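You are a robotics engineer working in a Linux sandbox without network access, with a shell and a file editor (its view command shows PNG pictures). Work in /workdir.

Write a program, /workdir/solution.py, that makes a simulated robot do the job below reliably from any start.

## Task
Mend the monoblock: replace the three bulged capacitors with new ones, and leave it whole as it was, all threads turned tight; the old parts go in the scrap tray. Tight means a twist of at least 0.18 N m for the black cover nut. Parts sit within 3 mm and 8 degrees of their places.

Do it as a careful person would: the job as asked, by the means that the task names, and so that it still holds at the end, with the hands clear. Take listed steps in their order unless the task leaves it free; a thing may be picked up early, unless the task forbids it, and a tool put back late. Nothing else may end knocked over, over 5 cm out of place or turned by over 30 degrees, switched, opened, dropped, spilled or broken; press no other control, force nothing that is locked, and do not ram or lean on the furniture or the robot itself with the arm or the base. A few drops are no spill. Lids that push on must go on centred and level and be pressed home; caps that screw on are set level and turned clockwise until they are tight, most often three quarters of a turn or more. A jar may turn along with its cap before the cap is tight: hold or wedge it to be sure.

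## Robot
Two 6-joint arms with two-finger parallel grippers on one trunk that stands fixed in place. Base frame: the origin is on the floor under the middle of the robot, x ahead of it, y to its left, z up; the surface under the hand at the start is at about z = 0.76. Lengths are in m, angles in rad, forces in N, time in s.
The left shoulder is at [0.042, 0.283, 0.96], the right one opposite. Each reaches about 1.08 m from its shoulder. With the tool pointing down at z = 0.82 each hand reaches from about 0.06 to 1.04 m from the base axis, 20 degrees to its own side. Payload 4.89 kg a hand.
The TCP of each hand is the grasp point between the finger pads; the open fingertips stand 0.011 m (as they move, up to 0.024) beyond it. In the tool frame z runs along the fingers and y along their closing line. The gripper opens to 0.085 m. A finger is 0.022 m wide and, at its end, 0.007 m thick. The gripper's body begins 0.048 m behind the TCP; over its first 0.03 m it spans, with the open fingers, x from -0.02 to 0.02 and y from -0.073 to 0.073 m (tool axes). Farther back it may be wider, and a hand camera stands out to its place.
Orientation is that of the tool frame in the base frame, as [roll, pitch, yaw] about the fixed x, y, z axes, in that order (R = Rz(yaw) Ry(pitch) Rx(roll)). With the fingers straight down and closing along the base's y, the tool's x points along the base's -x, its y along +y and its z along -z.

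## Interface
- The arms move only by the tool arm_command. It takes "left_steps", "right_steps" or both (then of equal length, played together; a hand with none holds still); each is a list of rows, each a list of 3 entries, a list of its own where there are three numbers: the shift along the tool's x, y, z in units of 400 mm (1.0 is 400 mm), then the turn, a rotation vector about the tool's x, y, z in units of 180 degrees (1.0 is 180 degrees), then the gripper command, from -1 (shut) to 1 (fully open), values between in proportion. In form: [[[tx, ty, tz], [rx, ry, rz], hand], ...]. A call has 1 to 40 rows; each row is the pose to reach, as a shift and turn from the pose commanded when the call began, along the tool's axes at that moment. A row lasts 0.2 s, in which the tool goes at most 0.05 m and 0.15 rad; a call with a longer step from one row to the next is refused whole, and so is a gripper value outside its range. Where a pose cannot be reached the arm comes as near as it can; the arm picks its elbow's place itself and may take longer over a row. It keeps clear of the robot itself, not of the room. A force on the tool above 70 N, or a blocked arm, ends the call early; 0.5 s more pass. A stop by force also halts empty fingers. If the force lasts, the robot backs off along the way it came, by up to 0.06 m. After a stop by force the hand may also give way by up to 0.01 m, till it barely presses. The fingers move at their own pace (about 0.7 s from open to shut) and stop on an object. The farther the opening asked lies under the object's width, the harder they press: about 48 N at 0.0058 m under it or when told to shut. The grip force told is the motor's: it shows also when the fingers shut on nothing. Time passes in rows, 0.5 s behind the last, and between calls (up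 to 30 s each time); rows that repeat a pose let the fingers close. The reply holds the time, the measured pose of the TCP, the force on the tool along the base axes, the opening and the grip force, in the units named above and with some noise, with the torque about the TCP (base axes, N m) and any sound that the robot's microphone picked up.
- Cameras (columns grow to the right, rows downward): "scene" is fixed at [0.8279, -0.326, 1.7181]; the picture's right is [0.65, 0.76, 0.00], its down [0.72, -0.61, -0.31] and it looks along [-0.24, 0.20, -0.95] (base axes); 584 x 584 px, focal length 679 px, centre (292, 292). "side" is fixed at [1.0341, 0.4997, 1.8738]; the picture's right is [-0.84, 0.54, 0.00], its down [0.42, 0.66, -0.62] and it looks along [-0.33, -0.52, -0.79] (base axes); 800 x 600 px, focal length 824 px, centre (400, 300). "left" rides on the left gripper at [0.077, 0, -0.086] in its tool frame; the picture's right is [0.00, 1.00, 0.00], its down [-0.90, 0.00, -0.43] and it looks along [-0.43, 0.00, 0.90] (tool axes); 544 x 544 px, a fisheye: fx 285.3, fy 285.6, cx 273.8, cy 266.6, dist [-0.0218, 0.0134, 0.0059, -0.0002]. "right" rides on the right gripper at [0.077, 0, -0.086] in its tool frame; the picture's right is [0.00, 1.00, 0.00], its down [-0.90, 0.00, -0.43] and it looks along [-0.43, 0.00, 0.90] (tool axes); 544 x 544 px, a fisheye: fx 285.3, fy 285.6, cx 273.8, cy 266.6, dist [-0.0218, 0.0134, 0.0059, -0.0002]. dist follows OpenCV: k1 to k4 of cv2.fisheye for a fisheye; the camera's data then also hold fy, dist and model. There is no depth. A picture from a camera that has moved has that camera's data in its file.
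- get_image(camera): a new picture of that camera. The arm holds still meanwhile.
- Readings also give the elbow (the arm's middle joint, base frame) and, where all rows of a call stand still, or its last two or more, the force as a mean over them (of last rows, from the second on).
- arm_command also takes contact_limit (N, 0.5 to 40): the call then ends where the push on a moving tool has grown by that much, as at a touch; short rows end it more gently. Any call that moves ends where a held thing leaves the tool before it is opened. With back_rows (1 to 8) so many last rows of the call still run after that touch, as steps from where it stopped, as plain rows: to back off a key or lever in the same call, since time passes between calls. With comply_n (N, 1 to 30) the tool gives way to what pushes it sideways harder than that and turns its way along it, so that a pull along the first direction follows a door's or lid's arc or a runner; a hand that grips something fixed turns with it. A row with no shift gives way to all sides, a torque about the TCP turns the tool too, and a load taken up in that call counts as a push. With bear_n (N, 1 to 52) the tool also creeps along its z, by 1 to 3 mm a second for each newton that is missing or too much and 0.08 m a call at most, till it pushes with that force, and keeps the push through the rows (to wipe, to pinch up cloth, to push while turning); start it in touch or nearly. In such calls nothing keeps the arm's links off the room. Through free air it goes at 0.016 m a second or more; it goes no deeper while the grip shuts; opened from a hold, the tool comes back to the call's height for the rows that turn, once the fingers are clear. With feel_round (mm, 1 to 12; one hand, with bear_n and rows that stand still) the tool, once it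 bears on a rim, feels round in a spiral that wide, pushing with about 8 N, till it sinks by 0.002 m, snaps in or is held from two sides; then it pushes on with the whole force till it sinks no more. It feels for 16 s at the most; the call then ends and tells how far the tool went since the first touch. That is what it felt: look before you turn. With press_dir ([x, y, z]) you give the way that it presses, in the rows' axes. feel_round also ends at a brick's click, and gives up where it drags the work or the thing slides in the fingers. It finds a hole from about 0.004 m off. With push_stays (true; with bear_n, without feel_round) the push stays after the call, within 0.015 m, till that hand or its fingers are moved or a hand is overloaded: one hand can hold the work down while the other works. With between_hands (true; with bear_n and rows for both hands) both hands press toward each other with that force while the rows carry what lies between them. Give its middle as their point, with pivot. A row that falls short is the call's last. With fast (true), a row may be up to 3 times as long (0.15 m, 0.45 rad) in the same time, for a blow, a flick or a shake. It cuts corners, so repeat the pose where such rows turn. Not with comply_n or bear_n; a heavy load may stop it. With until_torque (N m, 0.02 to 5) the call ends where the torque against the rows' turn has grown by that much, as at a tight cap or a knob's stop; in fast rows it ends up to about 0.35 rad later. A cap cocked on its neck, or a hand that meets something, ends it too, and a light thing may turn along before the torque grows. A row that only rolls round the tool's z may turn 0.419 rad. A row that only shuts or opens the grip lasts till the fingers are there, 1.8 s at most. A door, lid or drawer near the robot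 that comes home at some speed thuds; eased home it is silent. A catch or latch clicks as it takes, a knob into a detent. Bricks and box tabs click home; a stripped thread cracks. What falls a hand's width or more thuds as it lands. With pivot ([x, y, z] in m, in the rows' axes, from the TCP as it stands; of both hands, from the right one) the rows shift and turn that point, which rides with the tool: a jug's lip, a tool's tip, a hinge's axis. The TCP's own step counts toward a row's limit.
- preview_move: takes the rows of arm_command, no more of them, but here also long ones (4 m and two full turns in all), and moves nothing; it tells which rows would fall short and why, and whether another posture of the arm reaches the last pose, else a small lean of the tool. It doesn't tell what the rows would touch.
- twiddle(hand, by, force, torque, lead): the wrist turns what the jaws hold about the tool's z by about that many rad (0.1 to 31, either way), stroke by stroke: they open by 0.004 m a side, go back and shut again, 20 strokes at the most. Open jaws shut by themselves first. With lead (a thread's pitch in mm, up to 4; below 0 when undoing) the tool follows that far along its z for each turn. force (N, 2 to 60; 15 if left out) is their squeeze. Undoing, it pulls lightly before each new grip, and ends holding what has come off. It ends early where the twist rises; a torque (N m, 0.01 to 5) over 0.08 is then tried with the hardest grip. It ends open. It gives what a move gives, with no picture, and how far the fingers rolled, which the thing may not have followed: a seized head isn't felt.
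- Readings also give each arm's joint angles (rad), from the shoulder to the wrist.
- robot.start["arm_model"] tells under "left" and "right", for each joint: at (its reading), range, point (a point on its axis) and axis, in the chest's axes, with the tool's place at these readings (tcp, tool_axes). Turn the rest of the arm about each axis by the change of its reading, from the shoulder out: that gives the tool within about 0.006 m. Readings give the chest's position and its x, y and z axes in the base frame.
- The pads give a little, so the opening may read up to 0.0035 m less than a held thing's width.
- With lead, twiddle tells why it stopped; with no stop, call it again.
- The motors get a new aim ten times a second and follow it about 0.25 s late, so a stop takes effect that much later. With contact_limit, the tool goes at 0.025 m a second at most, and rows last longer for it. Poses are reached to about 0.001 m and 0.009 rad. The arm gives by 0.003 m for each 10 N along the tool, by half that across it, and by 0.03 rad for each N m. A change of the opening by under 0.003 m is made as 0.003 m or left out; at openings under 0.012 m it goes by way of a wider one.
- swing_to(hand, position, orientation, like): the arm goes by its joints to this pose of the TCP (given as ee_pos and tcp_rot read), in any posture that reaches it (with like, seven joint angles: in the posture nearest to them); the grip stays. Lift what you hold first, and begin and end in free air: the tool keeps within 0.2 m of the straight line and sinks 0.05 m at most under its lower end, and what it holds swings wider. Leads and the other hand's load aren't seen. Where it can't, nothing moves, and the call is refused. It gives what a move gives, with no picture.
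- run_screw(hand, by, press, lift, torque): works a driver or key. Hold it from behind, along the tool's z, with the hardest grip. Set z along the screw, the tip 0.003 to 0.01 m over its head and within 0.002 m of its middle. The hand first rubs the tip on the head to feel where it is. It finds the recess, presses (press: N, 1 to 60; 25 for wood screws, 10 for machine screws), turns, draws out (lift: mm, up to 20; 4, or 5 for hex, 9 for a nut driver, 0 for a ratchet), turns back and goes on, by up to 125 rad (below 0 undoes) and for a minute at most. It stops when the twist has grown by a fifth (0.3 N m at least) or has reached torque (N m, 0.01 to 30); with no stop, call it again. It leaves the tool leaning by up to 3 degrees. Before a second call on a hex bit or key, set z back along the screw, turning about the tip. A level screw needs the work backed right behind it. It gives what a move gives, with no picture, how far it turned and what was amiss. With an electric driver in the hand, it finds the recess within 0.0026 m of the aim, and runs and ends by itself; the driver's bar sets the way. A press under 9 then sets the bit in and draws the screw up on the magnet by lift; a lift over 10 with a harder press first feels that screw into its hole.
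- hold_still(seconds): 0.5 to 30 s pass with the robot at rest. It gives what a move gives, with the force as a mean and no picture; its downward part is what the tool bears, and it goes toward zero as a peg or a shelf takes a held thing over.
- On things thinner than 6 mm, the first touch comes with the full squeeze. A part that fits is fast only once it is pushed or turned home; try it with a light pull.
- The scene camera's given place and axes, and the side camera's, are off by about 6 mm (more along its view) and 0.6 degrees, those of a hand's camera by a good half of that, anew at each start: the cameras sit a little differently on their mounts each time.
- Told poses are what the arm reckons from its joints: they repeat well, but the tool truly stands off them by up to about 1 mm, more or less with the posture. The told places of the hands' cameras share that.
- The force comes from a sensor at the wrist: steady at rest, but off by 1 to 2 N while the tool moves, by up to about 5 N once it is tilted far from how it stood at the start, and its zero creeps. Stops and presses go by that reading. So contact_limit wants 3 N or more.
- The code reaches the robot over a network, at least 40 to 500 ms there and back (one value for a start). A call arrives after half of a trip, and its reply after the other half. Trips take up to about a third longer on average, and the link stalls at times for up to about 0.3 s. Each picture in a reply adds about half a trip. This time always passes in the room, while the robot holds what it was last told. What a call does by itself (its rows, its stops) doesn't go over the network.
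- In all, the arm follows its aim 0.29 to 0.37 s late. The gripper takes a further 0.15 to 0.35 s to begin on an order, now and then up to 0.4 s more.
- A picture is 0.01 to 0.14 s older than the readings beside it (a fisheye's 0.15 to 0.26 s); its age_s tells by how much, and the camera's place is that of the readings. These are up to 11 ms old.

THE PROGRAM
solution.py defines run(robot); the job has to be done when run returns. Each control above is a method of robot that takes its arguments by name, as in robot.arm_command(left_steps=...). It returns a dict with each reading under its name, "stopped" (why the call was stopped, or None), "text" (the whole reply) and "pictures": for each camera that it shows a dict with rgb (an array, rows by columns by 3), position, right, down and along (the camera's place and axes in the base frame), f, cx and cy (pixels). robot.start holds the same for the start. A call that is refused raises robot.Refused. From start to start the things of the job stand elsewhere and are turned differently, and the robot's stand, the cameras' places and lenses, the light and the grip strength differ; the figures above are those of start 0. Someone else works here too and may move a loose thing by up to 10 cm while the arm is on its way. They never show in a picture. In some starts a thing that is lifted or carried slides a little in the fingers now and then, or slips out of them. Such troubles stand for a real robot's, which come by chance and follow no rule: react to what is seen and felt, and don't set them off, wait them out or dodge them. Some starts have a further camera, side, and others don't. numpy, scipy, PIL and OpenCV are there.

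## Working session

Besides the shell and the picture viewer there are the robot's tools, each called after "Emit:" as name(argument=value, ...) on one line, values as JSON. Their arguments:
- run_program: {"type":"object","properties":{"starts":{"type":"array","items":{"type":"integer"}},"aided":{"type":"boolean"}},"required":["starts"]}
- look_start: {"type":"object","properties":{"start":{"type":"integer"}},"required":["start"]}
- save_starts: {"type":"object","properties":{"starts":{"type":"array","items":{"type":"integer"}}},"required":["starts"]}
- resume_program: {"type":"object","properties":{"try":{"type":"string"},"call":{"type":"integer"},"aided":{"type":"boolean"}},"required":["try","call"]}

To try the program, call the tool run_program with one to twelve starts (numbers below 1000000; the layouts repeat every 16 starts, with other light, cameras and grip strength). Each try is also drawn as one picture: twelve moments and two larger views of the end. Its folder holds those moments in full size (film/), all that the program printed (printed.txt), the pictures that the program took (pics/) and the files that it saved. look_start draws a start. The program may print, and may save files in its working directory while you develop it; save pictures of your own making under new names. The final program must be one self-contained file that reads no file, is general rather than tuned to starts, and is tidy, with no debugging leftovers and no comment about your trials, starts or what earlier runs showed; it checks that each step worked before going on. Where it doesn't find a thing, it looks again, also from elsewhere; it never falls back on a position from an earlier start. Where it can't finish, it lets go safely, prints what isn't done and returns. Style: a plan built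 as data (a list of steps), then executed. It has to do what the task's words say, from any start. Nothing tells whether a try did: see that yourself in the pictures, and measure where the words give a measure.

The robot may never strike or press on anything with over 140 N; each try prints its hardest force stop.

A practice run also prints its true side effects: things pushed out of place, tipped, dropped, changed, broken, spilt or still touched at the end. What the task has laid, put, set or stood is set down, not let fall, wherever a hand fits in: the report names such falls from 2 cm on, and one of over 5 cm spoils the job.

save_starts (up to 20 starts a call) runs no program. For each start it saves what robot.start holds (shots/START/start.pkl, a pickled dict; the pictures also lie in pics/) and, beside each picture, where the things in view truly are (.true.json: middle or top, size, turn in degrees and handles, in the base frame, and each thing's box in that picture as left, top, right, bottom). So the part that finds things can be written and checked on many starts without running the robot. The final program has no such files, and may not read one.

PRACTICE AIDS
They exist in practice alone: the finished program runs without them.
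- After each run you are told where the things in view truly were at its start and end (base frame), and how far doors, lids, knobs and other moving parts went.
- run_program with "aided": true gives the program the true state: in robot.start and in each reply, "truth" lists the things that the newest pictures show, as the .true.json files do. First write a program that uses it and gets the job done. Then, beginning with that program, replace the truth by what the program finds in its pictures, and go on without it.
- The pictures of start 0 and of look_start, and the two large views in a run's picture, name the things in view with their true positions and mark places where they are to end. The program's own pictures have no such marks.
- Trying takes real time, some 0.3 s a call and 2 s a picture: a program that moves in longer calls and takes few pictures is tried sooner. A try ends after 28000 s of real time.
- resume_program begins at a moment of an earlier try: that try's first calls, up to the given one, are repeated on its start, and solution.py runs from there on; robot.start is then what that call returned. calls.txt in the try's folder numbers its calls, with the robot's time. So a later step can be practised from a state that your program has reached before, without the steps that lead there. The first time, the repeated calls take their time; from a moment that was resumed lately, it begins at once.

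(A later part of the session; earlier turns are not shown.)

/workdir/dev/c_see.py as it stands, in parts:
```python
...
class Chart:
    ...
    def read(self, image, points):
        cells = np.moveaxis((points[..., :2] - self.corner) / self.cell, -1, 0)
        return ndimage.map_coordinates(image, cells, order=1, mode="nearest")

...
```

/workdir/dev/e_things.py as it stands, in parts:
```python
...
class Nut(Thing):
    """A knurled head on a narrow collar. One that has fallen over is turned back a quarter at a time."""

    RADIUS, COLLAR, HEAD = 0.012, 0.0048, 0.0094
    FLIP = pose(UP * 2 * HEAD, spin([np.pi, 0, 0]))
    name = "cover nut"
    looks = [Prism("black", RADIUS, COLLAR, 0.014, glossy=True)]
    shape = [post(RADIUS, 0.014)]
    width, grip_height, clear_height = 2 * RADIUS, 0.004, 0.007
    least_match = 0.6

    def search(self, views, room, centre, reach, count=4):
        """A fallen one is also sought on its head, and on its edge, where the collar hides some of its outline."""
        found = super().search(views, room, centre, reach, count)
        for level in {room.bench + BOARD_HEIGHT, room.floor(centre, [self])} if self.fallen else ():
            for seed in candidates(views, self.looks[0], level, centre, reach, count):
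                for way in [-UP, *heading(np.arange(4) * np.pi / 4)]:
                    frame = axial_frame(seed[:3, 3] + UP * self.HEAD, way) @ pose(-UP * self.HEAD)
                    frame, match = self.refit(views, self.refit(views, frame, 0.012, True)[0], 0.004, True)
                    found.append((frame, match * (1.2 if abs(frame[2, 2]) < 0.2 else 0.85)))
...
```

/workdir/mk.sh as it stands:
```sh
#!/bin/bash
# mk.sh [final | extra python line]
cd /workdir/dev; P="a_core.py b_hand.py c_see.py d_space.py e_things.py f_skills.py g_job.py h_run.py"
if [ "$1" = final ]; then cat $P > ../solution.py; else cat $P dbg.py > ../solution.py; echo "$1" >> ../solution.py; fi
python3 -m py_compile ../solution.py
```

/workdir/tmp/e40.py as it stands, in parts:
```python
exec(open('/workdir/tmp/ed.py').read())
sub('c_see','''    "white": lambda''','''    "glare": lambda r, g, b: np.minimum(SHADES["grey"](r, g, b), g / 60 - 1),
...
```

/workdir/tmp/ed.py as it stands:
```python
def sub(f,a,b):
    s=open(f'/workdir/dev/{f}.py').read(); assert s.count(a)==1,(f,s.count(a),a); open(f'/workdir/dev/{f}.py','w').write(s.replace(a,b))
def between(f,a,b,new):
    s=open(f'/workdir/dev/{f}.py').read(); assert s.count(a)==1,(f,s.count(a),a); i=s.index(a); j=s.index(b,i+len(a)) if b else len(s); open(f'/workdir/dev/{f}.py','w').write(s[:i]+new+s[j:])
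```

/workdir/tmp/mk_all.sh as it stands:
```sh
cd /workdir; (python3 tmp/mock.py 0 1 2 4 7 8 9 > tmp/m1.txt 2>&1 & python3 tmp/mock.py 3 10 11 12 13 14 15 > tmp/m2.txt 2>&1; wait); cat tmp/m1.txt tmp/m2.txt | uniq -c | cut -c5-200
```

```bash
cd /workdir && cat dev/g_job.py dev/h_run.py
```

```text
# ---------------------------------------------------------------- the job

SURVEY = [(-0.14, 0.27, 0.27, 0.0, 0.0), (-0.19, 0.13, 0.22, 0.1, -0.5), (-0.12, 0.03, 0.27, 0.8, 0.1),
          (-0.03, 0.27, 0.22, 1.4, -0.45), (0.0, 0.12, 0.29, 1.7, 0.45), (0.11, 0.04, 0.26, 2.8, 0.5),
          (0.10, 0.24, 0.25, 2.7, 0.1), (-0.02, 0.42, 0.25, 2.0, -0.1)]
LEAD = 0.001 / (2 * np.pi)
TIGHT = 0.27


class Job(Worker):
    def __init__(self, robot):
        self.board, self.tray, self.foams = Board(), Tray(), [Foam(0.065), Foam(0.03)]
        self.chassis, self.cover, self.bar = Chassis(pose()), Cover(pose(UP * 0.03)), Bar(pose((ROW, 0, 0.054)))
        self.nuts = [Nut(pose((0, y, LID))) for y in STUDS]
        self.bulged = [Cap("brown", shifted(Cap.upright(QUARTER), (ROW, y, CIRCUIT))) for y in SOCKETS]
        self.spares, self.views = [], []
        super().__init__(robot, [self.board, self.tray, self.chassis, self.cover, self.bar] + self.foams + self.nuts + self.bulged)

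    @property
    def loose(self):
        return [cap for cap in self.spares if not cap.mounted and cap.frame is not None]

    @property
    def fitter(self):
        """The hand that works on the capacitors."""
        return self.nearest(self.foams[0].middle())

    # ---- finding things

    def follow(self, body):
        """Puts all that is mounted where this part of the monoblock says."""
        base = body.frame @ inverse(body.seat)
        for thing in self.room.things:
            if thing.mounted:
                thing.frame = base @ thing.seat

    def find_monoblock(self, hand, spot, rise=0.05):
        """Finds it from above a spot of the chassis."""
        body = self.cover if self.cover.mounted else self.chassis
        views = self.locate(hand, body, carry(inverse(body.seat), spot), rise)
        self.follow(body)
        return views

    def sits_home(self, thing, views):
        """Whether a part shows in its seat; one that does not is taken to have fallen."""
        if thing.mounted:
            frame, match = thing.refit(views, thing.frame)
            if match < GOOD_MATCH or np.linalg.norm((frame - thing.frame)[:3, 3]) > 0.0025:
                thing.drop(thing.frame)
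        return thing.mounted

    def glance(self):
        """A first, rough place of the monoblock, from the fixed cameras."""
        names = [name for name in ("scene", "side") if name in self.link.robot.start["pictures"]]
        views = [View(self.link.call("get_image", camera=name)["pictures"][name]) for name in names]
        views += [hand.look() for hand in self.hands]
        seeds = candidates(views, self.cover.looks[0], self.room.bench + 0.042, (0.75, 0), (0.3, 0.45), 1)
        if not seeds:
            self.withdraw()
            raise Trouble("the monoblock is not to be seen")
        self.cover.frame = seeds[0]
        self.follow(self.cover)

    def survey(self):
        """Pictures from all round with both hands: they calibrate the cameras and show where everything is."""
        room, middle = self.room, self.chassis.frame @ pose(self.dice.normal(0, 0.005, 3))
        heights, self.views = [], []
        for hand in (self.left, self.right):
            side, views = np.sign(hand.chain.base[1]), []
            hand.opening = 0.085
            for x, y, z, yaw, tilt in SURVEY:
                axes = fingers_down(-side * yaw, tilt)
                tool = pose(carry(middle, (x, side * y, z)) - axes @ hand.camera[:3, 3], axes)
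                self.go(hand, hand.chain.within_reach(tool, 0.01))
                views.append(hand.look())
            hand.mount, spots = calibrate(views, room.bench + 0.005)
            for view in views:
                view.frame = view.told @ hand.mount
            heights, self.views = vec(heights, spots), self.views + views
        room.bench = bench_level(heights, room.bench)
        middle = self.chassis.frame[:3, 3] * [1, 1, 0] + UP * room.bench
        wanted = [(self.cover, 0.042, 0.15), (self.board, 0, 0.2)] + [(thing, 0, (0.25, 0.5)) for thing in [self.tray] + self.foams]
        for thing in room.things:
            thing.frame = None
        for thing, height, reach in wanted:
            if not thing.find(self.views, room, middle + UP * height, reach):
                self.glance()
                raise Trouble(f"the {thing.name} is not to be seen")
        room.open_part = block(self.board.frame, 0.195, 0.59, 0, 0.06)
        self.follow(self.cover)
        self.note_spares(self.views)
        if len(self.loose) < len(SOCKETS):
            self.hunt()

    def hunt(self):
        """Looks for the new capacitors from close by."""
        views = []
        for place in carry(self.board.frame, grid((0.15, -0.03), (0.24, 0.08, -0.08, -0.24), [0.03])):
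            views += self.circle(self.nearest(place), place, 0.12)
        self.note_spares(views)

    def note_spares(self, views):
        """Lists the loose new capacitors anew, and maps the clutter around them."""
        room, fitted = self.room, [cap for cap in self.spares if cap.mounted]
        room.things[:] = [thing for thing in room.things if thing not in self.spares]
        self.spares = fitted[:]
        for frame, match in Cap("blue").search(views, room, self.board.frame[:3, 3] + [0.06, 0, 0], (0.22, 0.5), 12):
            if match > GOOD_MATCH and len(self.spares) < len(SOCKETS) and all(apart(frame, cap.frame) > 0.015 for cap in fitted):
                self.spares.append(Cap("blue"))
                self.spares[-1].frame = frame
                self.spares[-1].read_ends(views, room)
        room.things += self.spares
        room.map(self.views, self.board, self.loose)

    # ---- the cover, the bar and other loose parts

    def crowding(self, frames, rim, wish):
        """What it costs that a thing with that rim, at each of the frames, lies near the work."""
        costs = 0.3 * (frames[:, 2, 3] < self.room.bench + BOARD_HEIGHT / 2)
        for other in self.loose + self.foams + [self.chassis, self.tray]:
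            gap = outline_distance(other.solids()[0], carry(frames, rim)).min(1)
            costs += 4 * np.maximum(wish * (0.4 if other in (self.chassis, self.tray) else 1) - gap, 0)
        return costs

    def put_aside(self, hand, taker=None, handy=None):
        """Sets the held part down on bare ground, out of the way; where it is handy for the taker if one is named."""
        thing, home = hand.held, (hand.now @ hand.hold)[:3, 3]
        rim = thing.balls()[:, :3]
        frames = self.room.free_spots(rim, thing.looks[0].colour, yaw_of(self.board.frame) + np.arange(4) * QUARTER, 0.012)
        if thing is not self.cover:
            home[:2] = self.board.frame[0, 3] - 0.085, home[1] + 0.3 * (home[1] - self.chassis.frame[1, 3])
        costs = np.linalg.norm(frames[:, :3, 3] - home, axis=1) + self.crowding(frames, rim[::3], 0.16 if thing is self.cover else 0.06)
        if taker:
            costs += 10 * np.maximum(np.linalg.norm((frames[:, :3, 3] - taker.chain.base)[:, :2], axis=1) - 0.87, 0)
        if not self.set_down(hand, frames @ thing.resting(0.0, hand.hold), costs, handy):
            raise Trouble(f"there is no free place for the {thing.name}")
        if self.sight(thing, hand.look()) is None:
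            self.locate(hand, thing)

    def lies_clear(self, thing):
        """Whether a part lies flat on the board or the bench, off the monoblock."""
        gap = outline_distance(self.chassis.solids()[0], carry(thing.frame, thing.balls()[:, :3])).min()
        return gap > 0 and thing.frame[2, 2] > 0.995 and thing.frame[2, 3] < self.room.bench + BOARD_HEIGHT + 0.004

    def grab(self, hands, thing):
        """Picks a part up in whatever way there is. Returns the hand."""
        if not (way := self.choose(hands, thing, *thing.grasps()) or self.choose(hands, thing, *thing.grasps(), least=-0.003)):
            raise Trouble(f"the {thing.name} lies where the hands cannot take it")
        self.pick(thing, *way)
        return way[0]

    def clear_away(self, thing):
        """Finds a loose part, and moves it till it lies flat on bare ground."""
        def handy(frame):
            return any(self.room.leeway(hand, frame @ grasps[costs < 1], thing.width + 0.013).max() > 0.004 for hand in self.hands)

        grasps, costs = thing.grasps()
        for _ in range(4):
            self.locate(self.nearest(thing.middle()), thing, rise=0.06)
            if self.lies_clear(thing):
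                thing.fallen = False
                return
            self.put_aside(self.grab([self.other(self.fitter), self.fitter], thing), handy=handy)
        raise Trouble(f"the {thing.name} does not come to lie flat")

    def fetch(self, hands, thing, grasps, costs, sequel=lambda hand, grasp: True):
        """Picks a loose part up in one of these ways, after moving it to a handier place if need be. Returns the hand."""
        def handy(frame):
            gaps = self.room.leeway(hands[0], frame @ grasps, thing.width + 0.013, lift=thing.clear_height + 0.02)
            return any(sequel(hands[0], grasp) for grasp in grasps[gaps > 0.004])

        for _ in range(3):
            self.locate(hands[0] if hands[0].reaches(thing.middle()) else self.nearest(thing.middle()), thing)
            if self.lies_clear(thing) and (way := self.choose(hands, thing, grasps, costs, sequel)):
                self.pick(thing, *way)
                return way[0]
            self.put_aside(self.grab([hands[0], self.other(hands[0])], thing), hands[0], handy)
        raise Trouble(f"the {thing.name} cannot be gripped the right way")

    def hands_for(self, thing, frame):
        """Both hands, the one first that can best work with a part at a frame."""
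        grasps, costs = thing.grasps()
        for limit in np.unique(costs):
            for hand in (self.other(self.fitter), self.fitter):
                if (hand.chain.joints(pose(UP * (thing.clear_height + 0.03)) @ frame @ grasps[costs <= limit])[1] > 0.004).any():
                    return hand, self.other(hand)
        raise Trouble(f"the {thing.name} is out of reach")

    def take_off(self, thing):
        """Lifts the cover or the bar off the monoblock."""
        if not thing.mounted:
            return self.clear_away(thing)
        views = self.find_monoblock(self.hands_for(thing, thing.frame)[0], carry(thing.seat, UP * thing.looks[0].high), 0.06)
        if thing is self.bar:
            if not self.bar.find(views, self.room, reach=0.06):
                raise Trouble("the hold-down bar is not to be seen")
            if carry(inverse(self.chassis.frame), self.bar.middle())[0] < 0:
                self.turn_about()
        self.put_aside(self.grab(self.hands_for(thing, thing.frame), thing))

    def turn_about(self):
        """The sockets have turned out to be on the chassis's other side."""
        half_turn = flat_pose(0, 0, 0, np.pi)
        self.chassis.frame = self.chassis.frame @ half_turn
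        for thing in [self.cover] + self.nuts:
            thing.seat = half_turn @ thing.seat
        self.follow(self.chassis)

    def bring_to_seat(self, hand, above):
        """Carries the held part to above its seat, following the monoblock if that has moved. Returns the seat's frame."""
        thing = hand.held
        view = self.bring(hand, self.chassis.frame @ thing.seat, above)
        if thing is not self.cover and self.sight(self.chassis, view) is None:
            self.find_monoblock(hand, thing.seat[:3, 3], 0.08)
            self.bring(hand, self.chassis.frame @ thing.seat, above)
        return self.chassis.frame @ thing.seat

    def put_back(self, thing):
        """Sets the bar on its pegs or the cover on its studs."""
        def reaches_seat(hand, grasp):
            return self.room.leeway(hand, self.chassis.frame @ thing.seat @ grasp, thing.width + 0.012, [thing], above)[0] > 0

        if thing.fallen:
            self.clear_away(thing)
        above, spot = thing.clear_height + 0.016, thing.seat[:3, 3] * [1, 1, 0] + UP * CIRCUIT
        views = self.find_monoblock(self.hands_for(thing, self.chassis.frame @ thing.seat)[0], spot, 0.1)
        if thing is self.cover and not self.sits_home(self.bar, views):
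            self.put_back(self.bar)
            raise Trouble("the hold-down bar had come off its pegs")
        hand = self.fetch(self.hands_for(thing, self.chassis.frame @ thing.seat), thing, *thing.grasps(), reaches_seat)
        for attempt in range(3):
            seat = self.bring_to_seat(hand, above)
            if 0.003 < self.lower(hand, seat, thing.clear_height) < above and attempt:
                hand.feel_round(10, 4)
            if abs(hand.load_above(seat)) < 0.003:
                self.release(hand, seat)
                thing.mounted = True
                return
            hand.shift(UP * (above - hand.load_above(seat)))
        raise Trouble(f"the {thing.name} does not go down into its place")

    # ---- nuts

    def nut_work(self, nut):
        """Who turns a nut on its stud, how far the tool leans for that, and half the angle of a stroke."""
        frame = self.chassis.frame @ nut.seat
        near = self.nearest(frame[:3, 3])
        for tilt, half in ((0.0, 2.8), (-0.1, 1.0), (-0.2, 1.0)):
            for hand in (near, self.other(near)):
                tools = [self.nut_pose(hand, nut, frame, tilt, turn) for turn in np.linspace(-half, half, 15)]
                if (self.room.leeway(hand, tools, 0.034, [nut, self.cover, self.chassis]) > 0).all():
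                    return hand, tilt, half
        raise Trouble("a cover nut is out of reach")

    def nut_pose(self, hand, nut, frame, tilt, turn):
        return flat_pose(*frame[:3, 3]) @ nut.grasp(hand.facing(frame[:3, 3]) + turn, tilt)

    def backed_off(self, nut):
        return nut.frame[2, 3] - (self.chassis.frame @ nut.seat)[2, 3]

    def wind(self, hand, nut, angle, lead=LEAD, rest=0, **options):
        """Turns the tool about the nut's axis, following the thread. Returns why it stopped early, or None."""
        start, before = hand.aim, hand.now
        rolls = start[2, 2] < -0.9995 and abs(hand.hold[0, 3]) < 0.0012
        centre = carry(start, (0, 0, 0) if rolls else hand.hold[:3, 3])
        turns = vec(np.linspace(0, angle, int(abs(angle) / (0.4 if rolls else 0.14)) + 2)[1:], [angle] * rest)
        stopped = hand.play([shifted(swivelled(start, centre, turn), UP * lead * turn) for turn in turns], **options)
        if nut.frame is not None:
            nut.frame = shifted(nut.frame, UP * lead * (angle + wrap(yaw_of(hand.now) - yaw_of(before) - angle)))
        return stopped

    def regrip(self, hand, nut, angle):
        """Turns the open fingers round the nut and grips again. Returns the twist that they read while free."""
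        hand.grip(nut.width + 0.009)
        free = hand.twist
        self.wind(hand, nut, angle, 0.0)
        free, hand.unladen = (free + hand.twist) / 2, hand.push
        if not hand.pinch(nut.width):
            raise Trouble("the fingers have lost the cover nut")
< truncated lines 282-292 >
...frame
        grasp = inverse(frame) @ self.nut_pose(hand, nut, frame, tilt, -sense * half)
        self.hover(hand, nut, grasp, nut.width + 0.011)
        self.take_hold(hand, nut, grasp)
        return hand, half

    def unscrew(self, nut):
        if nut.mounted:
            hand, half = self.grip_nut(nut, 1)
            for _ in range(int(80 / (2 * half))):
                if self.wind(hand, nut, 2 * half):
                    raise Trouble("a cover nut does not turn")
                if self.backed_off(nut) > 0.0025 and not hand.holds_fast():
                    self.lift(hand, nut, 0.012)
                    return self.put_aside(hand)
                self.regrip(hand, nut, -2 * half)
            raise Trouble("a cover nut does not come off")
        self.clear_away(nut)

    def start_thread(self, nut):
        """Sets a nut level on its stud and turns it till the thread has taken. Keeps hold of it."""
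        if nut.fallen:
            self.clear_away(nut)
        hand, tilt, half = self.nut_work(nut)
        self.find_monoblock(hand, carry(nut.seat, UP * nut.clear_height), 0.045)
        self.fetch([hand], nut, *nut.top_grasps([tilt]))
        for attempt in range(3):
            top = self.chassis.frame @ nut.seat @ pose(UP * nut.clear_height)
            yaw = yaw_of(self.nut_pose(hand, nut, top, tilt, half) @ hand.hold)
            top = flat_pose(*top[:3, 3] + vec(self.dice.normal(0, 0.0004 * attempt, 2), 0), yaw)
            if self.sight(self.cover, self.bring(hand, top, 0.025)) is None:
                self.find_monoblock(hand, carry(nut.seat, UP * nut.clear_height), 0.06)
                continue
            if abs(self.lower(hand, top)) < 0.004:
                self.wind(hand, nut, -2 * half)
                if hand.holds_fast():
                    hand.held, nut.mounted, nut.frame = None, True, flat_pose(*(hand.now @ hand.hold)[:3, 3])
                    self.regrip(hand, nut, 2 * half)
                    return hand, half
            hand.shift(UP * 0.015)
        raise Trouble("a cover nut does not take its thread")

    def tighten(self, hand, nut, free):
        """Turns on little by little, reading the twist at rest, till it is good or the fingers slip at one that will do."""
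        twists = [0.0]
        for _ in range(26):
            self.wind(hand, nut, -0.06 if twists[-1] < 0.7 * TIGHT else -0.035, rest=2)
            twists.append(hand.twist - free)
            if np.mean(twists[-2:]) > TIGHT:
                return True
        return np.convolve(twists[:-6], np.ones(3) / 3).max() > 0.2

    def screw_on(self, nut):
        hand, half = self.grip_nut(nut, -1) if nut.mounted else self.start_thread(nut)
        start = yaw_of(hand.aim)

        def back():
            return self.regrip(hand, nut, (start - yaw_of(hand.aim) + 0.2) % (2 * np.pi) - 0.2)

        for _ in range(int(70 / (2 * half))):
            if self.wind(hand, nut, -2 * half, until_torque=0.12) and self.tighten(hand, nut, back()):
                hand.grip(nut.width + 0.011)
                hand.slide(backed(hand.aim, 0.025), 0.014)
                if self.backed_off(nut) > 0.003:
                    raise Trouble("a cover nut binds above the cover")
                return
            back()
        raise Trouble("a cover nut does not get tight")

    # ---- bulged capacitors

    def pull(self, hand, cap):
        """Pulls a capacitor out of its socket while the other hand holds the chassis down."""
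        holder = self.other(hand)
        self.find_monoblock(hand, carry(cap.seat, -UP * Cap.HALF), 0.06)
        rests, levers = self.chassis.rests(cap.seat[1, 3])
        leeway = np.min([self.room.leeway(holder, pose(UP * z) @ rests, 0.0) for z in (0.006, 0.012)], 0)
        merits = np.minimum(levers, 1.0) + 60 * np.minimum(leeway, 0.0055) - 0.4 * rests[:, 2, 2]
        rests, merits = pose(UP * 0.012) @ rests[leeway > 0.003], merits[leeway > 0.003]
        holding = [np.vstack([arm_balls(holder, t, 0.0) for t in (shifted(rest, -UP * 0.012), rest, backed(rest, HOVER))]) for rest in rests]
        grasps, costs = cap.top_grasps()
        tools, opening = cap.frame @ grasps, Cap.width + 0.012
        costs += 0.4 * tools[:, 1, 0] * np.sign(holder.chain.base[1]) - 2 * tools[:, 1, 2] * np.sign(holder.chain.base[1])
        costs += 0.2 * self.dice.random(len(costs)) + 10 * (self.room.leeway(hand, tools, opening, [cap], 0.025) < 0.003)
        pairs = []
        for k in np.argsort(costs)[:min(16, (costs < 5).sum())]:
            pulling = np.vstack([arm_balls(hand, shifted(tools[k], UP * z), Cap.width) for z in (0, 0.022)])
            gaps = np.array([ball_gap(balls, pulling) for balls in holding])
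            pairs += [(30 * min(gap, 0.018) + merit, grasps[k], rest) for gap, merit, rest in zip(gaps, merits, rests) if gap > 0.005]
        if not pairs:
            raise Trouble("the two hands find no room at a bulged capacitor")
        _, grasp, rest = max(pairs, key=lambda pair: pair[0])
        self.hover(hand, cap, grasp, opening)
        self.take_hold(hand, cap, grasp)
        holder.opening = 0.0
        self.go(holder, backed(rest, HOVER), alone=False)
        try:
            holder.slide(rest, 0.014)
            holder.press(32)
            self.lift(hand, cap, 0.022, limit=40, step=0.002)
        finally:
            holder.play([rest] + straight(rest, backed(rest, HOVER), 0.014))

    def discard(self, hand, contents):
        """Sets the held capacitor down in the tray, away from its contents, so that it topples across the tray."""
        spots = grid(np.linspace(-0.048, 0.048, 13), (0, -0.012, 0.012), [0.004])
        ways = [hand.held.resting(yaw, hand.hold) for yaw in (QUARTER, -QUARTER, 0, np.pi)]
        room = np.minimum(cdist(spots, contents).min(1, initial=1), 0.04)
        costs = (np.abs(spots[:, 1]) / 2 - room - np.abs(spots[:, 0]) / 10)[:, None] + (0, 0, 0.02, 0.02)
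        if not self.set_down(hand, self.tray.frame @ spread(ways, spots), costs.ravel(), base=self.tray):
            raise Trouble("there is no free place in the scrap tray")

    def scrap(self, cap):
        hand = self.fitter
        for _ in range(3):
            contents = self.tray.contents(self.locate(hand, self.tray, rise=0.07))
            grown, self.tray.filled = len(contents) - self.tray.filled, len(contents)
            if not cap.mounted:
                if grown > 35:
                    cap.frame = None
                    return
                self.locate(hand, cap, outside=self.tray.solids())
                cap.mounted = np.linalg.norm(cap.middle() - (self.chassis.frame @ cap.seat)[:3, 3]) < 0.004
            if cap.mounted:
                self.pull(hand, cap)
            elif way := self.choose([hand], cap, *cap.grasps()) or self.choose([hand], cap, *cap.top_grasps()):
                self.pick(cap, *way)
            else:
                break
            self.discard(hand, contents)
        raise Trouble("a bulged capacitor is not in the scrap tray")

    # ---- new capacitors

    def examine(self):
        """Looks closely at the handiest new capacitor. Returns it, and whether it stands with its stripe showing."""
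        def effort(cap):
            moves = 0 if cap.standing else 1 if self.choose([self.fitter], cap, *cap.slanted_grasps(), least=0.0015) else 2
            return 3 * (cap.tries > 3) + moves + apart(cap.frame, self.foams[0].frame)

        if not self.loose or min(cap.tries for cap in self.loose) > 6:
            self.hunt()
        if not self.loose:
            raise Trouble("no new capacitor is to be seen")
        cap = min(self.loose, key=effort)
        cap.tries += 4
        views = self.locate(self.fitter if self.fitter.reaches(cap.middle()) else self.nearest(cap.middle()), cap)
        cap.tries -= 3
        cap.read_ends(views, self.room)
        if outline_distance(self.board.solids()[0], cap.middle()) > -0.02:
            self.room.map(self.views + views, self.board, self.loose)
        marked = cap.read_stripe(views, cap.frame) if cap.standing else None
        cap.frame = cap.frame if marked is None else marked
        return cap, marked is not None

    def stand(self, hand):
        """Stands the held capacitor with its pins in a foam strip's slot; tells whether that could be done."""
        view = self.check_hold(hand)
        view.usable[:] = 1
        if (marked := hand.held.read_stripe([view], view.tool @ hand.hold)) is not None:
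            hand.hold = inverse(view.tool) @ marked
        elif hand.hold[2, 2] < 0.9:
            return False
        for foam in self.foams:
            frames = foam.berths()
            if self.set_down(hand, frames, self.crowding(frames, np.zeros((1, 3)), 0.12), base=foam, clear=Cap.PINS):
                return True
        return False

    def lay_out(self, hand):
        """Lays the held capacitor on the board where the fitter can take it at a slant."""
        rim, slant = heading(np.arange(8) * np.pi / 4) * 0.03, cap_grasp(0.0, 0.91 if hand.hold[2, 2] > -0.75 else 2.35, 1, 0, 0)
        spots = self.room.free_spots(rim, "blue", [0.0], 0.004)
        costs = self.crowding(spots, rim, 0.03) + np.linalg.norm(spots[:, :3, 3] - self.foams[0].middle(), axis=1)
        frames = spread([hand.held.resting(yaw, hand.hold) for yaw in np.arange(12) * np.pi / 6], spots[:, :3, 3])

        def handy(frame):
            return self.room.leeway(self.fitter, axial_frame(frame[:3, 3], frame[:3, 2]) @ slant, 0.04)[0] > 0.005

        if not self.set_down(hand, frames, np.repeat(costs, 12) + 0.02 * self.dice.random(len(frames)), handy):
            raise Trouble("there is no free place for a new capacitor")

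    def move_on(self, cap):
        """Brings a new capacitor a step nearer to standing in the foam."""
        hands = [self.fitter, self.other(self.fitter)]

        def stands(hand, grasp):
            frames = np.concatenate([foam.berths() for foam in self.foams])
            return any(True for _ in self.berths(hand, inverse(grasp), Cap.width + 0.016, frames, np.zeros(len(frames))))

        if cap.misses < 2 and (way := self.choose(hands, cap, *cap.slanted_grasps(), stands, 0.0015)):
            self.pick(cap, *way)
            if not self.stand(way[0]):
                self.lay_out(way[0])
        elif way := self.choose(hands, cap, *cap.grasps()) or self.choose(hands, cap, *cap.grasps(), least=-0.003):
            self.pick(cap, *way)
            self.lay_out(way[0])
        else:
            cap.tries += 3
            raise Trouble("a new capacitor lies where the hands cannot take it")

    def plug_in(self, hand, cap):
        """Feels the held capacitor's pins into their socket and pushes it home."""
        for force in (30, 30, 38, 38, 45):
            seat = self.bring_to_seat(hand, 0.024)
            if self.lower(hand, seat, Cap.PINS) < Cap.PINS + 0.003:
                hand.feel_round(force, 3)
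                if hand.heard("snap") or hand.load_above(seat) < 0.002 and hand.holds_fast():
                    self.release(hand, seat)
                    cap.mounted = True
                    return
            hand.shift(UP * 0.015)
        raise Trouble("a new capacitor does not go into its socket")

    def fit_new(self, y):
        hand, top = self.fitter, (ROW, y, CIRCUIT + 2 * Cap.HALF)
        for _ in range(8):
            if cap := next((cap for cap in self.spares if cap.mounted and cap.seat[1, 3] == y), None):
                if self.sits_home(cap, self.find_monoblock(hand, top, 0.06)):
                    return
                raise Trouble("a new capacitor does not sit home")
            cap, marked = self.examine()
            if marked:
                cap.seat = self.chassis.socket(self.find_monoblock(hand, top, 0.06), y)
                seat = self.chassis.frame @ cap.seat
                if way := self.choose([hand], cap, *cap.top_grasps(), lambda hand, grasp: self.room.leeway(
                        hand, seat @ grasp, Cap.width + 0.012, [cap])[0] > 0.002):
                    self.pick(cap, *way)
                    self.plug_in(hand, cap)
                    continue
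            self.move_on(cap)
        raise Trouble("no new capacitor could be brought to its socket")

    # ---- after trouble

    def let_go(self):
        """Brings both hands into free air, empty."""
        for hand in self.hands:
            if not hand.held and self.room.clearance([hand.now], hand.balls())[0] < 0.02:
                hand.relax()
                hand.grip(min(hand.width + 0.008, 0.085))
                hand.slide(hand.chain.within_reach(backed(hand.aim, 0.03)), 0.005, contact_limit=15)
        for hand in self.hands:
            if hand.held in self.bulged:
                self.discard(hand, self.tray.contents(self.locate(hand, self.tray, rise=0.07)))
            elif hand.held in self.spares:
                if not self.stand(hand):
                    self.lay_out(hand)
            elif hand.held:
                self.put_aside(hand)

    def set_down_anywhere(self):
        for hand in self.hands:
            if hand.held:
                hand.feel(-UP * 0.25)
                self.release(hand, hand.now @ hand.hold)

    def withdraw(self):
        for hand in self.hands:
            self.park(hand)


def plan(job):
    """The job as a list of steps: what each does, and the call that does it."""
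    return [
        ("find the monoblock", job.glance),
        ("look the bench over", job.survey),
        *[("unscrew a cover nut", job.unscrew, nut) for nut in job.nuts],
        ("lift off the cover", job.take_off, job.cover),
        ("lift off the hold-down bar", job.take_off, job.bar),
        *[("pull a bulged capacitor and scrap it", job.scrap, cap) for cap in job.bulged],
        *[("fit a new capacitor", job.fit_new, y) for y in SOCKETS],
        ("put the hold-down bar back", job.put_back, job.bar),
        ("put the cover back", job.put_back, job.cover),
        *[("screw a cover nut tight", job.screw_on, nut) for nut in job.nuts[::-1]],
        ("take the hands clear", job.withdraw),
    ]


def attempt(name, action, *things):
    """Tells whether the action worked, and prints why if it did not."""
    try:
        action(*things)
        return True
    except Trouble as trouble:
        print(f"{name}: {trouble}")
        return False


def carry_out(job, name, action, *things):
    """Tries a step a few times, letting go in between. Tells whether it worked."""
    for _ in range(6):
        if attempt(name, action, *things):
            return True
        if not any(attempt("let go", job.let_go) for _ in range(3)):
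            attempt("let go", job.set_down_anywhere)
    return False


def run(robot):
    job = Job(robot)
    steps = plan(job)
    while steps and carry_out(job, *steps[0]):
        steps.pop(0)
    if steps:
        attempt("take the hands clear", job.withdraw)
        print("Not done:", "; ".join(name for name, *_ in steps))
    else:
        print("The monoblock is mended.")
```

```bash
cd /workdir && cat > tmp/e41.py <<'EOF'
exec(open('/workdir/tmp/ed.py').read())
sub('e_things','''    least_match = 0.6

''','''
    @property
    def least_match(self):
        """Shadows mimic a nut that lies askew better than one that lies flat."""
        return 0.55 if self.fallen else 0.42

''')
EOF
python3 tmp/e41.py && ./mk.sh && bash tmp/mk_all.sh 2>&1 | tail -16; df -h /workdir | tail -1; du -sh runs
```

```text
  1 === start 9 3
  1   done to 16 calls 348 t 768 cpu 39
  1 === start 3 3
  1   done to 16 calls 335 t 740 cpu 33
  1 === start 10 3
  1   done to 16 calls 335 t 736 cpu 35
  1 === start 11 3
  1   done to 16 calls 364 t 816 cpu 27
  1 === start 12 3
  1   done to 16 calls 350 t 781 cpu 28
  1 === start 13 3
  1   done to 16 calls 339 t 765 cpu 37
  1 === start 14 3
  1   done to 16 calls 363 t 805 cpu 38
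  1 === start 15 3
  1   done to 16 calls 362 t 799 cpu 38
/dev/vda        252G   23G   59G  28% /
21G	runs
```

Emit:
run_program(starts=[62,64,65,66,67,68,69,70,71,73], aided=true)

```text
start 62: the program ran to its end; ended at 1602 s after 849 calls; force stops 0; side effects: none; picture: runs/031_start62/film.png
truly, at the start (base frame, m): finned cover middle [0.788, -0.06, 0.835], turned -90.0 degrees; new capacitor middle [0.832, -0.184, 0.785], turned 52.0 degrees; new capacitor middle [0.845, -0.282, 0.785], turned 158.0 degrees; new capacitor middle [0.896, 0.012, 0.772], turned 160.0 degrees; black cover nut middle [0.788, 0.023, 0.855], turned -90.0 degrees; black cover nut middle [0.788, -0.143, 0.855], turned -90.0 degrees; scrap tray top [0.773, -0.392, 0.776], turned -90.0 degrees; scrap tray middle [0.773, -0.392, 0.784], turned -90.0 degrees; teal job board middle [0.758, -0.08, 0.772], turned -90.0 degrees; monoblock chassis middle [0.788, -0.057, 0.813], turned -90.0 degrees; block battery middle [0.92, -0.202, 0.768], turned -80.0 degrees; sponge middle [0.95, -0.37, 0.776]
truly, at the end (base frame, m): finned cover middle [0.788, -0.062, 0.835], turned -89.0 degrees; new capacitor middle [0.81, -0.06, 0.806], turned -90.0 degrees; new capacitor middle [0.81, -0.019, 0.806], turned -90.0 degrees; new capacitor middle [0.81, -0.103, 0.806], turned -90.0 degrees; black cover nut middle [0.788, 0.022, 0.855], turned 78.0 degrees; black cover nut middle [0.788, -0.144, 0.855], turned 46.0 degrees; bulged capacitor middle [0.726, -0.415, 0.789], turned -177.0 degrees; bulged capacitor middle [0.806, -0.368, 0.789], turned -176.0 degrees; bulged capacitor middle [0.762, -0.367, 0.789], turned -179.0 degrees; scrap tray top [0.773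, -0.393, 0.776], turned -90.0 degrees; scrap tray middle [0.773, -0.393, 0.784], turned -90.0 degrees
fit a new capacitor: the new capacitor slipped out of the fingers
LEFT 0 t 1602.1

start 64: the program ran to its end; ended at 1689 s after 886 calls; force stops 0; side effects: none; picture: runs/031_start64/film.png
truly, at the start (base frame, m): finned cover middle [0.738, -0.01, 0.835], turned -90.0 degrees; new capacitor middle [0.645, -0.253, 0.784], turned 47.0 degrees; new capacitor middle [0.845, -0.19, 0.778], turned -49.0 degrees; new capacitor middle [0.646, -0.162, 0.784], turned 46.0 degrees; black cover nut middle [0.738, 0.073, 0.855], turned -90.0 degrees; black cover nut middle [0.738, -0.093, 0.855], turned -90.0 degrees; scrap tray top [0.723, -0.342, 0.776], turned -90.0 degrees; scrap tray middle [0.723, -0.342, 0.784], turned -90.0 degrees; monoblock chassis middle [0.738, -0.007, 0.813], turned -90.0 degrees; teal job board middle [0.708, -0.03, 0.772], turned -90.0 degrees; sponge middle [0.9, -0.32, 0.776]
truly, at the end (base frame, m): finned cover middle [0.736, -0.011, 0.835], turned -90.0 degrees; new capacitor middle [0.759, 0.031, 0.807], turned -90.0 degrees; new capacitor middle [0.759, -0.053, 0.806], turned -90.0 degrees; new capacitor middle [0.759, -0.011, 0.806], turned -90.0 degrees; black cover nut middle [0.737, 0.072, 0.855], turned -167.0 degrees; black cover nut middle [0.737, -0.094, 0.855], turned 8.0 degrees; bulged capacitor middle [0.675, -0.361, 0.789], turned 179.0 degrees; bulged capacitor middle [0.777, -0.321, 0.788], turned 159.0 degrees; bulged capacitor middle [0.733, -0.318, 0.789], turned 177.0 degrees; scrap tray top [0.723, -0.342, 0.776], turned -90.0 degrees; scrap tray middle [0.723, -0.342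, 0.784], turned -90.0 degrees
unscrew a cover nut: the cover nut slipped out of the fingers
put the cover back: the cover slipped out of the fingers
screw a cover nut tight: the cover nut slipped out of the fingers
LEFT 0 t 1688.9

start 65: the program ran to its end; ended at 1678 s after 814 calls; force stops 0; side effects: none; picture: runs/031_start65/film.png
truly, at the start (base frame, m): finned cover middle [0.738, -0.06, 0.835], turned -90.0 degrees; new capacitor middle [0.641, -0.3, 0.784], turned 63.0 degrees; new capacitor middle [0.84, -0.198, 0.772], turned -6.0 degrees; new capacitor middle [0.644, 0.015, 0.784], turned 39.0 degrees; black cover nut middle [0.738, 0.023, 0.855], turned -90.0 degrees; black cover nut middle [0.738, -0.143, 0.855], turned -90.0 degrees; scrap tray top [0.723, -0.392, 0.776], turned -90.0 degrees; scrap tray middle [0.723, -0.392, 0.784], turned -90.0 degrees; teal job board middle [0.708, -0.08, 0.772], turned -90.0 degrees; monoblock chassis middle [0.738, -0.057, 0.813], turned -90.0 degrees; block battery middle [0.87, -0.202, 0.768], turned -81.0 degrees; sponge middle [0.9, -0.37, 0.776]; block battery middle [0.929, -0.222, 0.768], turned -110.0 degrees; insulating tape middle [0.89, -0.1, 0.769], turned -90.0 degrees
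truly, at the end (base frame, m): finned cover middle [0.737, -0.06, 0.835], turned -90.0 degrees; new capacitor middle [0.76, -0.102, 0.806], turned -90.0 degrees; new capacitor middle [0.76, -0.06, 0.806], turned -90.0 degrees; new capacitor middle [0.76, -0.018, 0.806], turned -90.0 degrees; black cover nut middle [0.738, 0.023, 0.855], turned 72.0 degrees; black cover nut middle [0.738, -0.143, 0.855], turned -10.0 degrees; bulged capacitor middle [0.769, -0.372, 0.789], turned 180.0 degrees; bulged capacitor middle [0.712, -0.373, 0.789], turned 154.0 degrees; bulged capacitor middle [0.676, -0.404, 0.794], turned -180.0 degrees; scrap tray top [0.723, -0.392, 0.776], turned -90.0 degrees; scrap tray middle [0.723, -0.392, 0.784], turned -90.0 degrees
LEFT 0 t 1677.8

start 66: the program ran to its end; ended at 1540 s after 822 calls; force stops 0; side effects: none; picture: runs/031_start66/film.png
truly, at the start (base frame, m): finned cover middle [0.838, -0.01, 0.835], turned -90.0 degrees; new capacitor middle [0.824, -0.142, 0.784], turned 87.0 degrees; new capacitor middle [0.736, -0.165, 0.784], turned -55.0 degrees; new capacitor middle [0.946, 0.022, 0.772], turned 31.0 degrees; black cover nut middle [0.838, 0.073, 0.855], turned -90.0 degrees; black cover nut middle [0.838, -0.093, 0.855], turned -90.0 degrees; scrap tray top [0.825, -0.326, 0.776], turned 70.0 degrees; scrap tray middle [0.825, -0.326, 0.784], turned 70.0 degrees
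truly, at the end (base frame, m): finned cover middle [0.84, -0.011, 0.835], turned -90.0 degrees; new capacitor middle [0.861, -0.011, 0.806], turned -90.0 degrees; new capacitor middle [0.861, 0.032, 0.806], turned -90.0 degrees; new capacitor middle [0.861, -0.052, 0.806], turned -90.0 degrees; black cover nut middle [0.84, 0.073, 0.855], turned 77.0 degrees; black cover nut middle [0.839, -0.093, 0.855], turned 1.0 degrees; bulged capacitor middle [0.82, -0.304, 0.789], turned -99.0 degrees; bulged capacitor middle [0.862, -0.343, 0.789], turned -113.0 degrees; bulged capacitor middle [0.788, -0.287, 0.789], turned -20.0 degrees; scrap tray top [0.826, -0.326, 0.776], turned 70.0 degrees
fit a new capacitor: the new capacitor is no longer where it was
LEFT 0 t 1540.4

start 67: the program ran to its end; ended at 1657 s after 813 calls; force stops 0; side effects: none; picture: runs/031_start67/film.png
truly, at the start (base frame, m): finned cover middle [0.788, -0.01, 0.835], turned -90.0 degrees; new capacitor middle [0.73, -0.142, 0.785], turned 73.0 degrees; new capacitor middle [0.673, -0.082, 0.785], turned 21.0 degrees; new capacitor middle [0.691, -0.247, 0.785], turned -57.0 degrees; black cover nut middle [0.788, 0.073, 0.855], turned -90.0 degrees; black cover nut middle [0.788, -0.093, 0.855], turned -90.0 degrees; scrap tray top [0.773, -0.342, 0.776], turned -90.0 degrees; scrap tray middle [0.773, -0.342, 0.784], turned -90.0 degrees; monoblock chassis middle [0.788, -0.007, 0.813], turned -90.0 degrees; teal job board middle [0.758, -0.03, 0.772], turned -90.0 degrees; sponge middle [0.95, -0.32, 0.776]; block battery middle [0.92, -0.152, 0.768], turned -80.0 degrees
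truly, at the end (base frame, m): finned cover middle [0.79, -0.009, 0.835], turned -90.0 degrees; new capacitor middle [0.811, -0.051, 0.805], turned -90.0 degrees; new capacitor middle [0.812, -0.009, 0.805], turned -90.0 degrees; new capacitor middle [0.812, 0.032, 0.806], turned -90.0 degrees; black cover nut middle [0.79, 0.074, 0.855], turned 108.0 degrees; black cover nut middle [0.789, -0.092, 0.855], turned -148.0 degrees; bulged capacitor middle [0.821, -0.368, 0.789], turned -179.0 degrees; bulged capacitor middle [0.729, -0.317, 0.789], turned -178.0 degrees; bulged capacitor middle [0.773, -0.367, 0.789], turned 180.0 degrees; scrap tray top [0.774, -0.342, 0.776], turned -90.0 degrees; scrap tray middle [0.774, -0.342, 0.784], turned -90.0 degrees
LEFT 0 t 1656.4

start 68: the program ran to its end; ended at 1595 s after 821 calls; force stops 0; side effects: none; picture: runs/031_start68/film.png
truly, at the start (base frame, m): finned cover middle [0.838, -0.01, 0.835], turned -90.0 degrees; new capacitor middle [0.732, -0.107, 0.784], turned 112.0 degrees; new capacitor middle [0.709, -0.171, 0.784], turned 89.0 degrees; new capacitor middle [0.899, -0.144, 0.784], turned 29.0 degrees; black cover nut middle [0.838, 0.073, 0.855], turned -90.0 degrees; black cover nut middle [0.838, -0.093, 0.855], turned -90.0 degrees; scrap tray top [0.823, -0.342, 0.776], turned -90.0 degrees; scrap tray middle [0.823, -0.342, 0.784], turned -90.0 degrees; sponge middle [1.0, -0.32, 0.776]; teal job board middle [0.808, -0.03, 0.772], turned -90.0 degrees; monoblock chassis middle [0.838, -0.007, 0.813], turned -90.0 degrees
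truly, at the end (base frame, m): finned cover middle [0.839, -0.012, 0.835], turned -90.0 degrees; new capacitor middle [0.861, -0.052, 0.806], turned -90.0 degrees; new capacitor middle [0.861, -0.011, 0.805], turned -90.0 degrees; new capacitor middle [0.861, 0.031, 0.806], turned -90.0 degrees; black cover nut middle [0.839, 0.072, 0.855], turned 106.0 degrees; black cover nut middle [0.839, -0.094, 0.855], turned -9.0 degrees; bulged capacitor middle [0.775, -0.32, 0.789], turned -180.0 degrees; bulged capacitor middle [0.86, -0.368, 0.789], turned 178.0 degrees; bulged capacitor middle [0.861, -0.325, 0.789], turned -10.0 degrees; scrap tray top [0.823, -0.342, 0.776], turned -90.0 degrees
screw a cover nut tight: the cover nut slipped out of the fingers
LEFT 0 t 1594.7

start 69: the program ran to its end; ended at 1433 s after 770 calls; force stops 0; side effects: none; picture: runs/031_start69/film.png
truly, at the start (base frame, m): finned cover middle [0.788, -0.06, 0.835], turned -90.0 degrees; new capacitor middle [0.765, -0.199, 0.784], turned 46.0 degrees; new capacitor middle [0.7, -0.312, 0.784], turned 103.0 degrees; new capacitor middle [0.844, -0.225, 0.784], turned 112.0 degrees; black cover nut middle [0.788, 0.023, 0.855], turned -90.0 degrees; black cover nut middle [0.788, -0.143, 0.855], turned -90.0 degrees; scrap tray top [0.773, -0.392, 0.776], turned -90.0 degrees; scrap tray middle [0.773, -0.392, 0.784], turned -90.0 degrees; monoblock chassis middle [0.788, -0.057, 0.813], turned -90.0 degrees; teal job board middle [0.758, -0.08, 0.772], turned -90.0 degrees
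truly, at the end (base frame, m): finned cover middle [0.788, -0.06, 0.835], turned -90.0 degrees; new capacitor middle [0.81, -0.102, 0.805], turned -90.0 degrees; new capacitor middle [0.811, -0.018, 0.806], turned -90.0 degrees; new capacitor middle [0.81, -0.06, 0.806], turned -90.0 degrees; black cover nut middle [0.789, 0.023, 0.855], turned 81.0 degrees; black cover nut middle [0.788, -0.143, 0.855], turned 43.0 degrees; bulged capacitor middle [0.816, -0.418, 0.789], turned -180.0 degrees; bulged capacitor middle [0.724, -0.414, 0.789], turned 168.0 degrees; bulged capacitor middle [0.772, -0.418, 0.789], turned 180.0 degrees; scrap tray top [0.773, -0.392, 0.776], turned -90.0 degrees; scrap tray middle [0.773, -0.392, 0.784], turned -90.0 degrees
LEFT 0 t 1433.2

start 70: the program ran to its end; ended at 1322 s after 755 calls; force stops 0; side effects: none; picture: runs/031_start70/film.png
truly, at the start (base frame, m): finned cover middle [0.738, -0.01, 0.835], turned -90.0 degrees; new capacitor middle [0.633, -0.151, 0.784], turned -80.0 degrees; new capacitor middle [0.636, -0.23, 0.784], turned 5.0 degrees; new capacitor middle [0.629, 0.007, 0.784], turned 45.0 degrees; black cover nut middle [0.738, 0.073, 0.855], turned -90.0 degrees; black cover nut middle [0.738, -0.093, 0.855], turned -90.0 degrees; scrap tray top [0.746, -0.342, 0.776], turned -64.0 degrees; scrap tray middle [0.746, -0.342, 0.784], turned -64.0 degrees; monoblock chassis middle [0.738, -0.007, 0.813], turned -90.0 degrees; sponge middle [0.9, -0.32, 0.776]; teal job board middle [0.708, -0.03, 0.772], turned -90.0 degrees; block battery middle [0.87, -0.152, 0.768], turned -80.0 degrees; block battery middle [0.929, -0.172, 0.768], turned -110.0 degrees
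truly, at the end (base frame, m): finned cover middle [0.74, -0.011, 0.835], turned -91.0 degrees; new capacitor middle [0.761, -0.011, 0.806], turned -90.0 degrees; new capacitor middle [0.762, 0.031, 0.805], turned -90.0 degrees; new capacitor middle [0.761, -0.053, 0.805], turned -90.0 degrees; black cover nut middle [0.74, 0.072, 0.855], turned -18.0 degrees; black cover nut middle [0.739, -0.094, 0.855], turned 109.0 degrees; bulged capacitor middle [0.695, -0.344, 0.789], turned -152.0 degrees; bulged capacitor middle [0.779, -0.35, 0.789], turned -178.0 degrees; bulged capacitor middle [0.748, -0.369, 0.789], turned -155.0 degrees; scrap tray top [0.746, -0.342, 0.776], turned -65.0 degrees; scrap tray middle [0.746, -0.342, 0.784], turned -65.0 degrees
LEFT 0 t 1321.5

start 71: the program ran to its end; ended at 1449 s after 778 calls; force stops 0; side effects: none; picture: runs/031_start71/film.png
truly, at the start (base frame, m): finned cover middle [0.838, -0.01, 0.835], turned -90.0 degrees; new capacitor middle [0.723, -0.184, 0.785], turned 25.0 degrees; new capacitor middle [0.946, 0.009, 0.772], turned -159.0 degrees; new capacitor middle [0.781, -0.145, 0.785], turned -30.0 degrees; black cover nut middle [0.838, 0.073, 0.855], turned -90.0 degrees; black cover nut middle [0.838, -0.093, 0.855], turned -90.0 degrees; scrap tray top [0.769, -0.316, 0.776], turned -88.0 degrees; scrap tray middle [0.769, -0.316, 0.784], turned -88.0 degrees; teal job board middle [0.808, -0.03, 0.772], turned -90.0 degrees; monoblock chassis middle [0.838, -0.007, 0.813], turned -90.0 degrees
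truly, at the end (base frame, m): finned cover middle [0.837, -0.011, 0.835], turned -90.0 degrees; new capacitor middle [0.86, -0.011, 0.806], turned -90.0 degrees; new capacitor middle [0.859, -0.052, 0.806], turned -90.0 degrees; new capacitor middle [0.86, 0.031, 0.805], turned -90.0 degrees; black cover nut middle [0.838, 0.073, 0.855], turned 109.0 degrees; black cover nut middle [0.837, -0.093, 0.855], turned -23.0 degrees; bulged capacitor middle [0.709, -0.309, 0.788], turned -177.0 degrees; bulged capacitor middle [0.789, -0.29, 0.789], turned -179.0 degrees; bulged capacitor middle [0.769, -0.328, 0.794], turned -178.0 degrees; scrap tray top [0.769, -0.316, 0.776], turned -88.0 degrees; scrap tray middle [0.769, -0.316, 0.784], turned -88.0 degrees
LEFT 0 t 1449.4

start 73: the program ran to its end; ended at 1507 s after 798 calls; force stops 0; side effects: none; picture: runs/031_start73/film.png
truly, at the start (base frame, m): finned cover middle [0.688, -0.06, 0.835], turned -90.0 degrees; new capacitor middle [0.767, -0.327, 0.785], turned 175.0 degrees; new capacitor middle [0.793, -0.14, 0.772], turned 122.0 degrees; new capacitor middle [0.678, -0.29, 0.784], turned -17.0 degrees; black cover nut middle [0.688, 0.023, 0.855], turned -90.0 degrees; black cover nut middle [0.688, -0.143, 0.855], turned -90.0 degrees; scrap tray top [0.647, -0.373, 0.776], turned -91.0 degrees; scrap tray middle [0.647, -0.373, 0.784], turned -91.0 degrees; monoblock chassis middle [0.688, -0.057, 0.813], turned -90.0 degrees; cross screwdriver middle [0.89, 0.14, 0.775], turned -6.0 degrees; flat screwdriver middle [0.9, 0.085, 0.775], turned 5.0 degrees; teal job board middle [0.658, -0.08, 0.772], turned -90.0 degrees; steel parts dish middle [0.87, 0.32, 0.781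], turned -90.0 degrees; pliers middle [0.89, -0.008, 0.768], turned -10.0 degrees; insulating tape middle [0.84, -0.1, 0.769], turned -90.0 degrees; steel cup middle [0.84, 0.46, 0.785], turned -90.0 degrees
truly, at the end (base frame, m): finned cover middle [0.688, -0.06, 0.835], turned -91.0 degrees; new capacitor middle [0.71, -0.017, 0.805], turned -90.0 degrees; new capacitor middle [0.71, -0.101, 0.806], turned -90.0 degrees; new capacitor middle [0.71, -0.059, 0.805], turned -90.0 degrees; black cover nut middle [0.688, 0.024, 0.855], turned 75.0 degrees; black cover nut middle [0.688, -0.142, 0.855], turned -8.0 degrees; bulged capacitor middle [0.6, -0.372, 0.794], turned 179.0 degrees; bulged capacitor middle [0.684, -0.347, 0.789], turned 180.0 degrees; bulged capacitor middle [0.647, -0.385, 0.794], turned 179.0 degrees; scrap tray top [0.648, -0.372, 0.776], turned -91.0 degrees; scrap tray middle [0.648, -0.372, 0.784], turned -91.0 degrees
LEFT 0 t 1506.6
```

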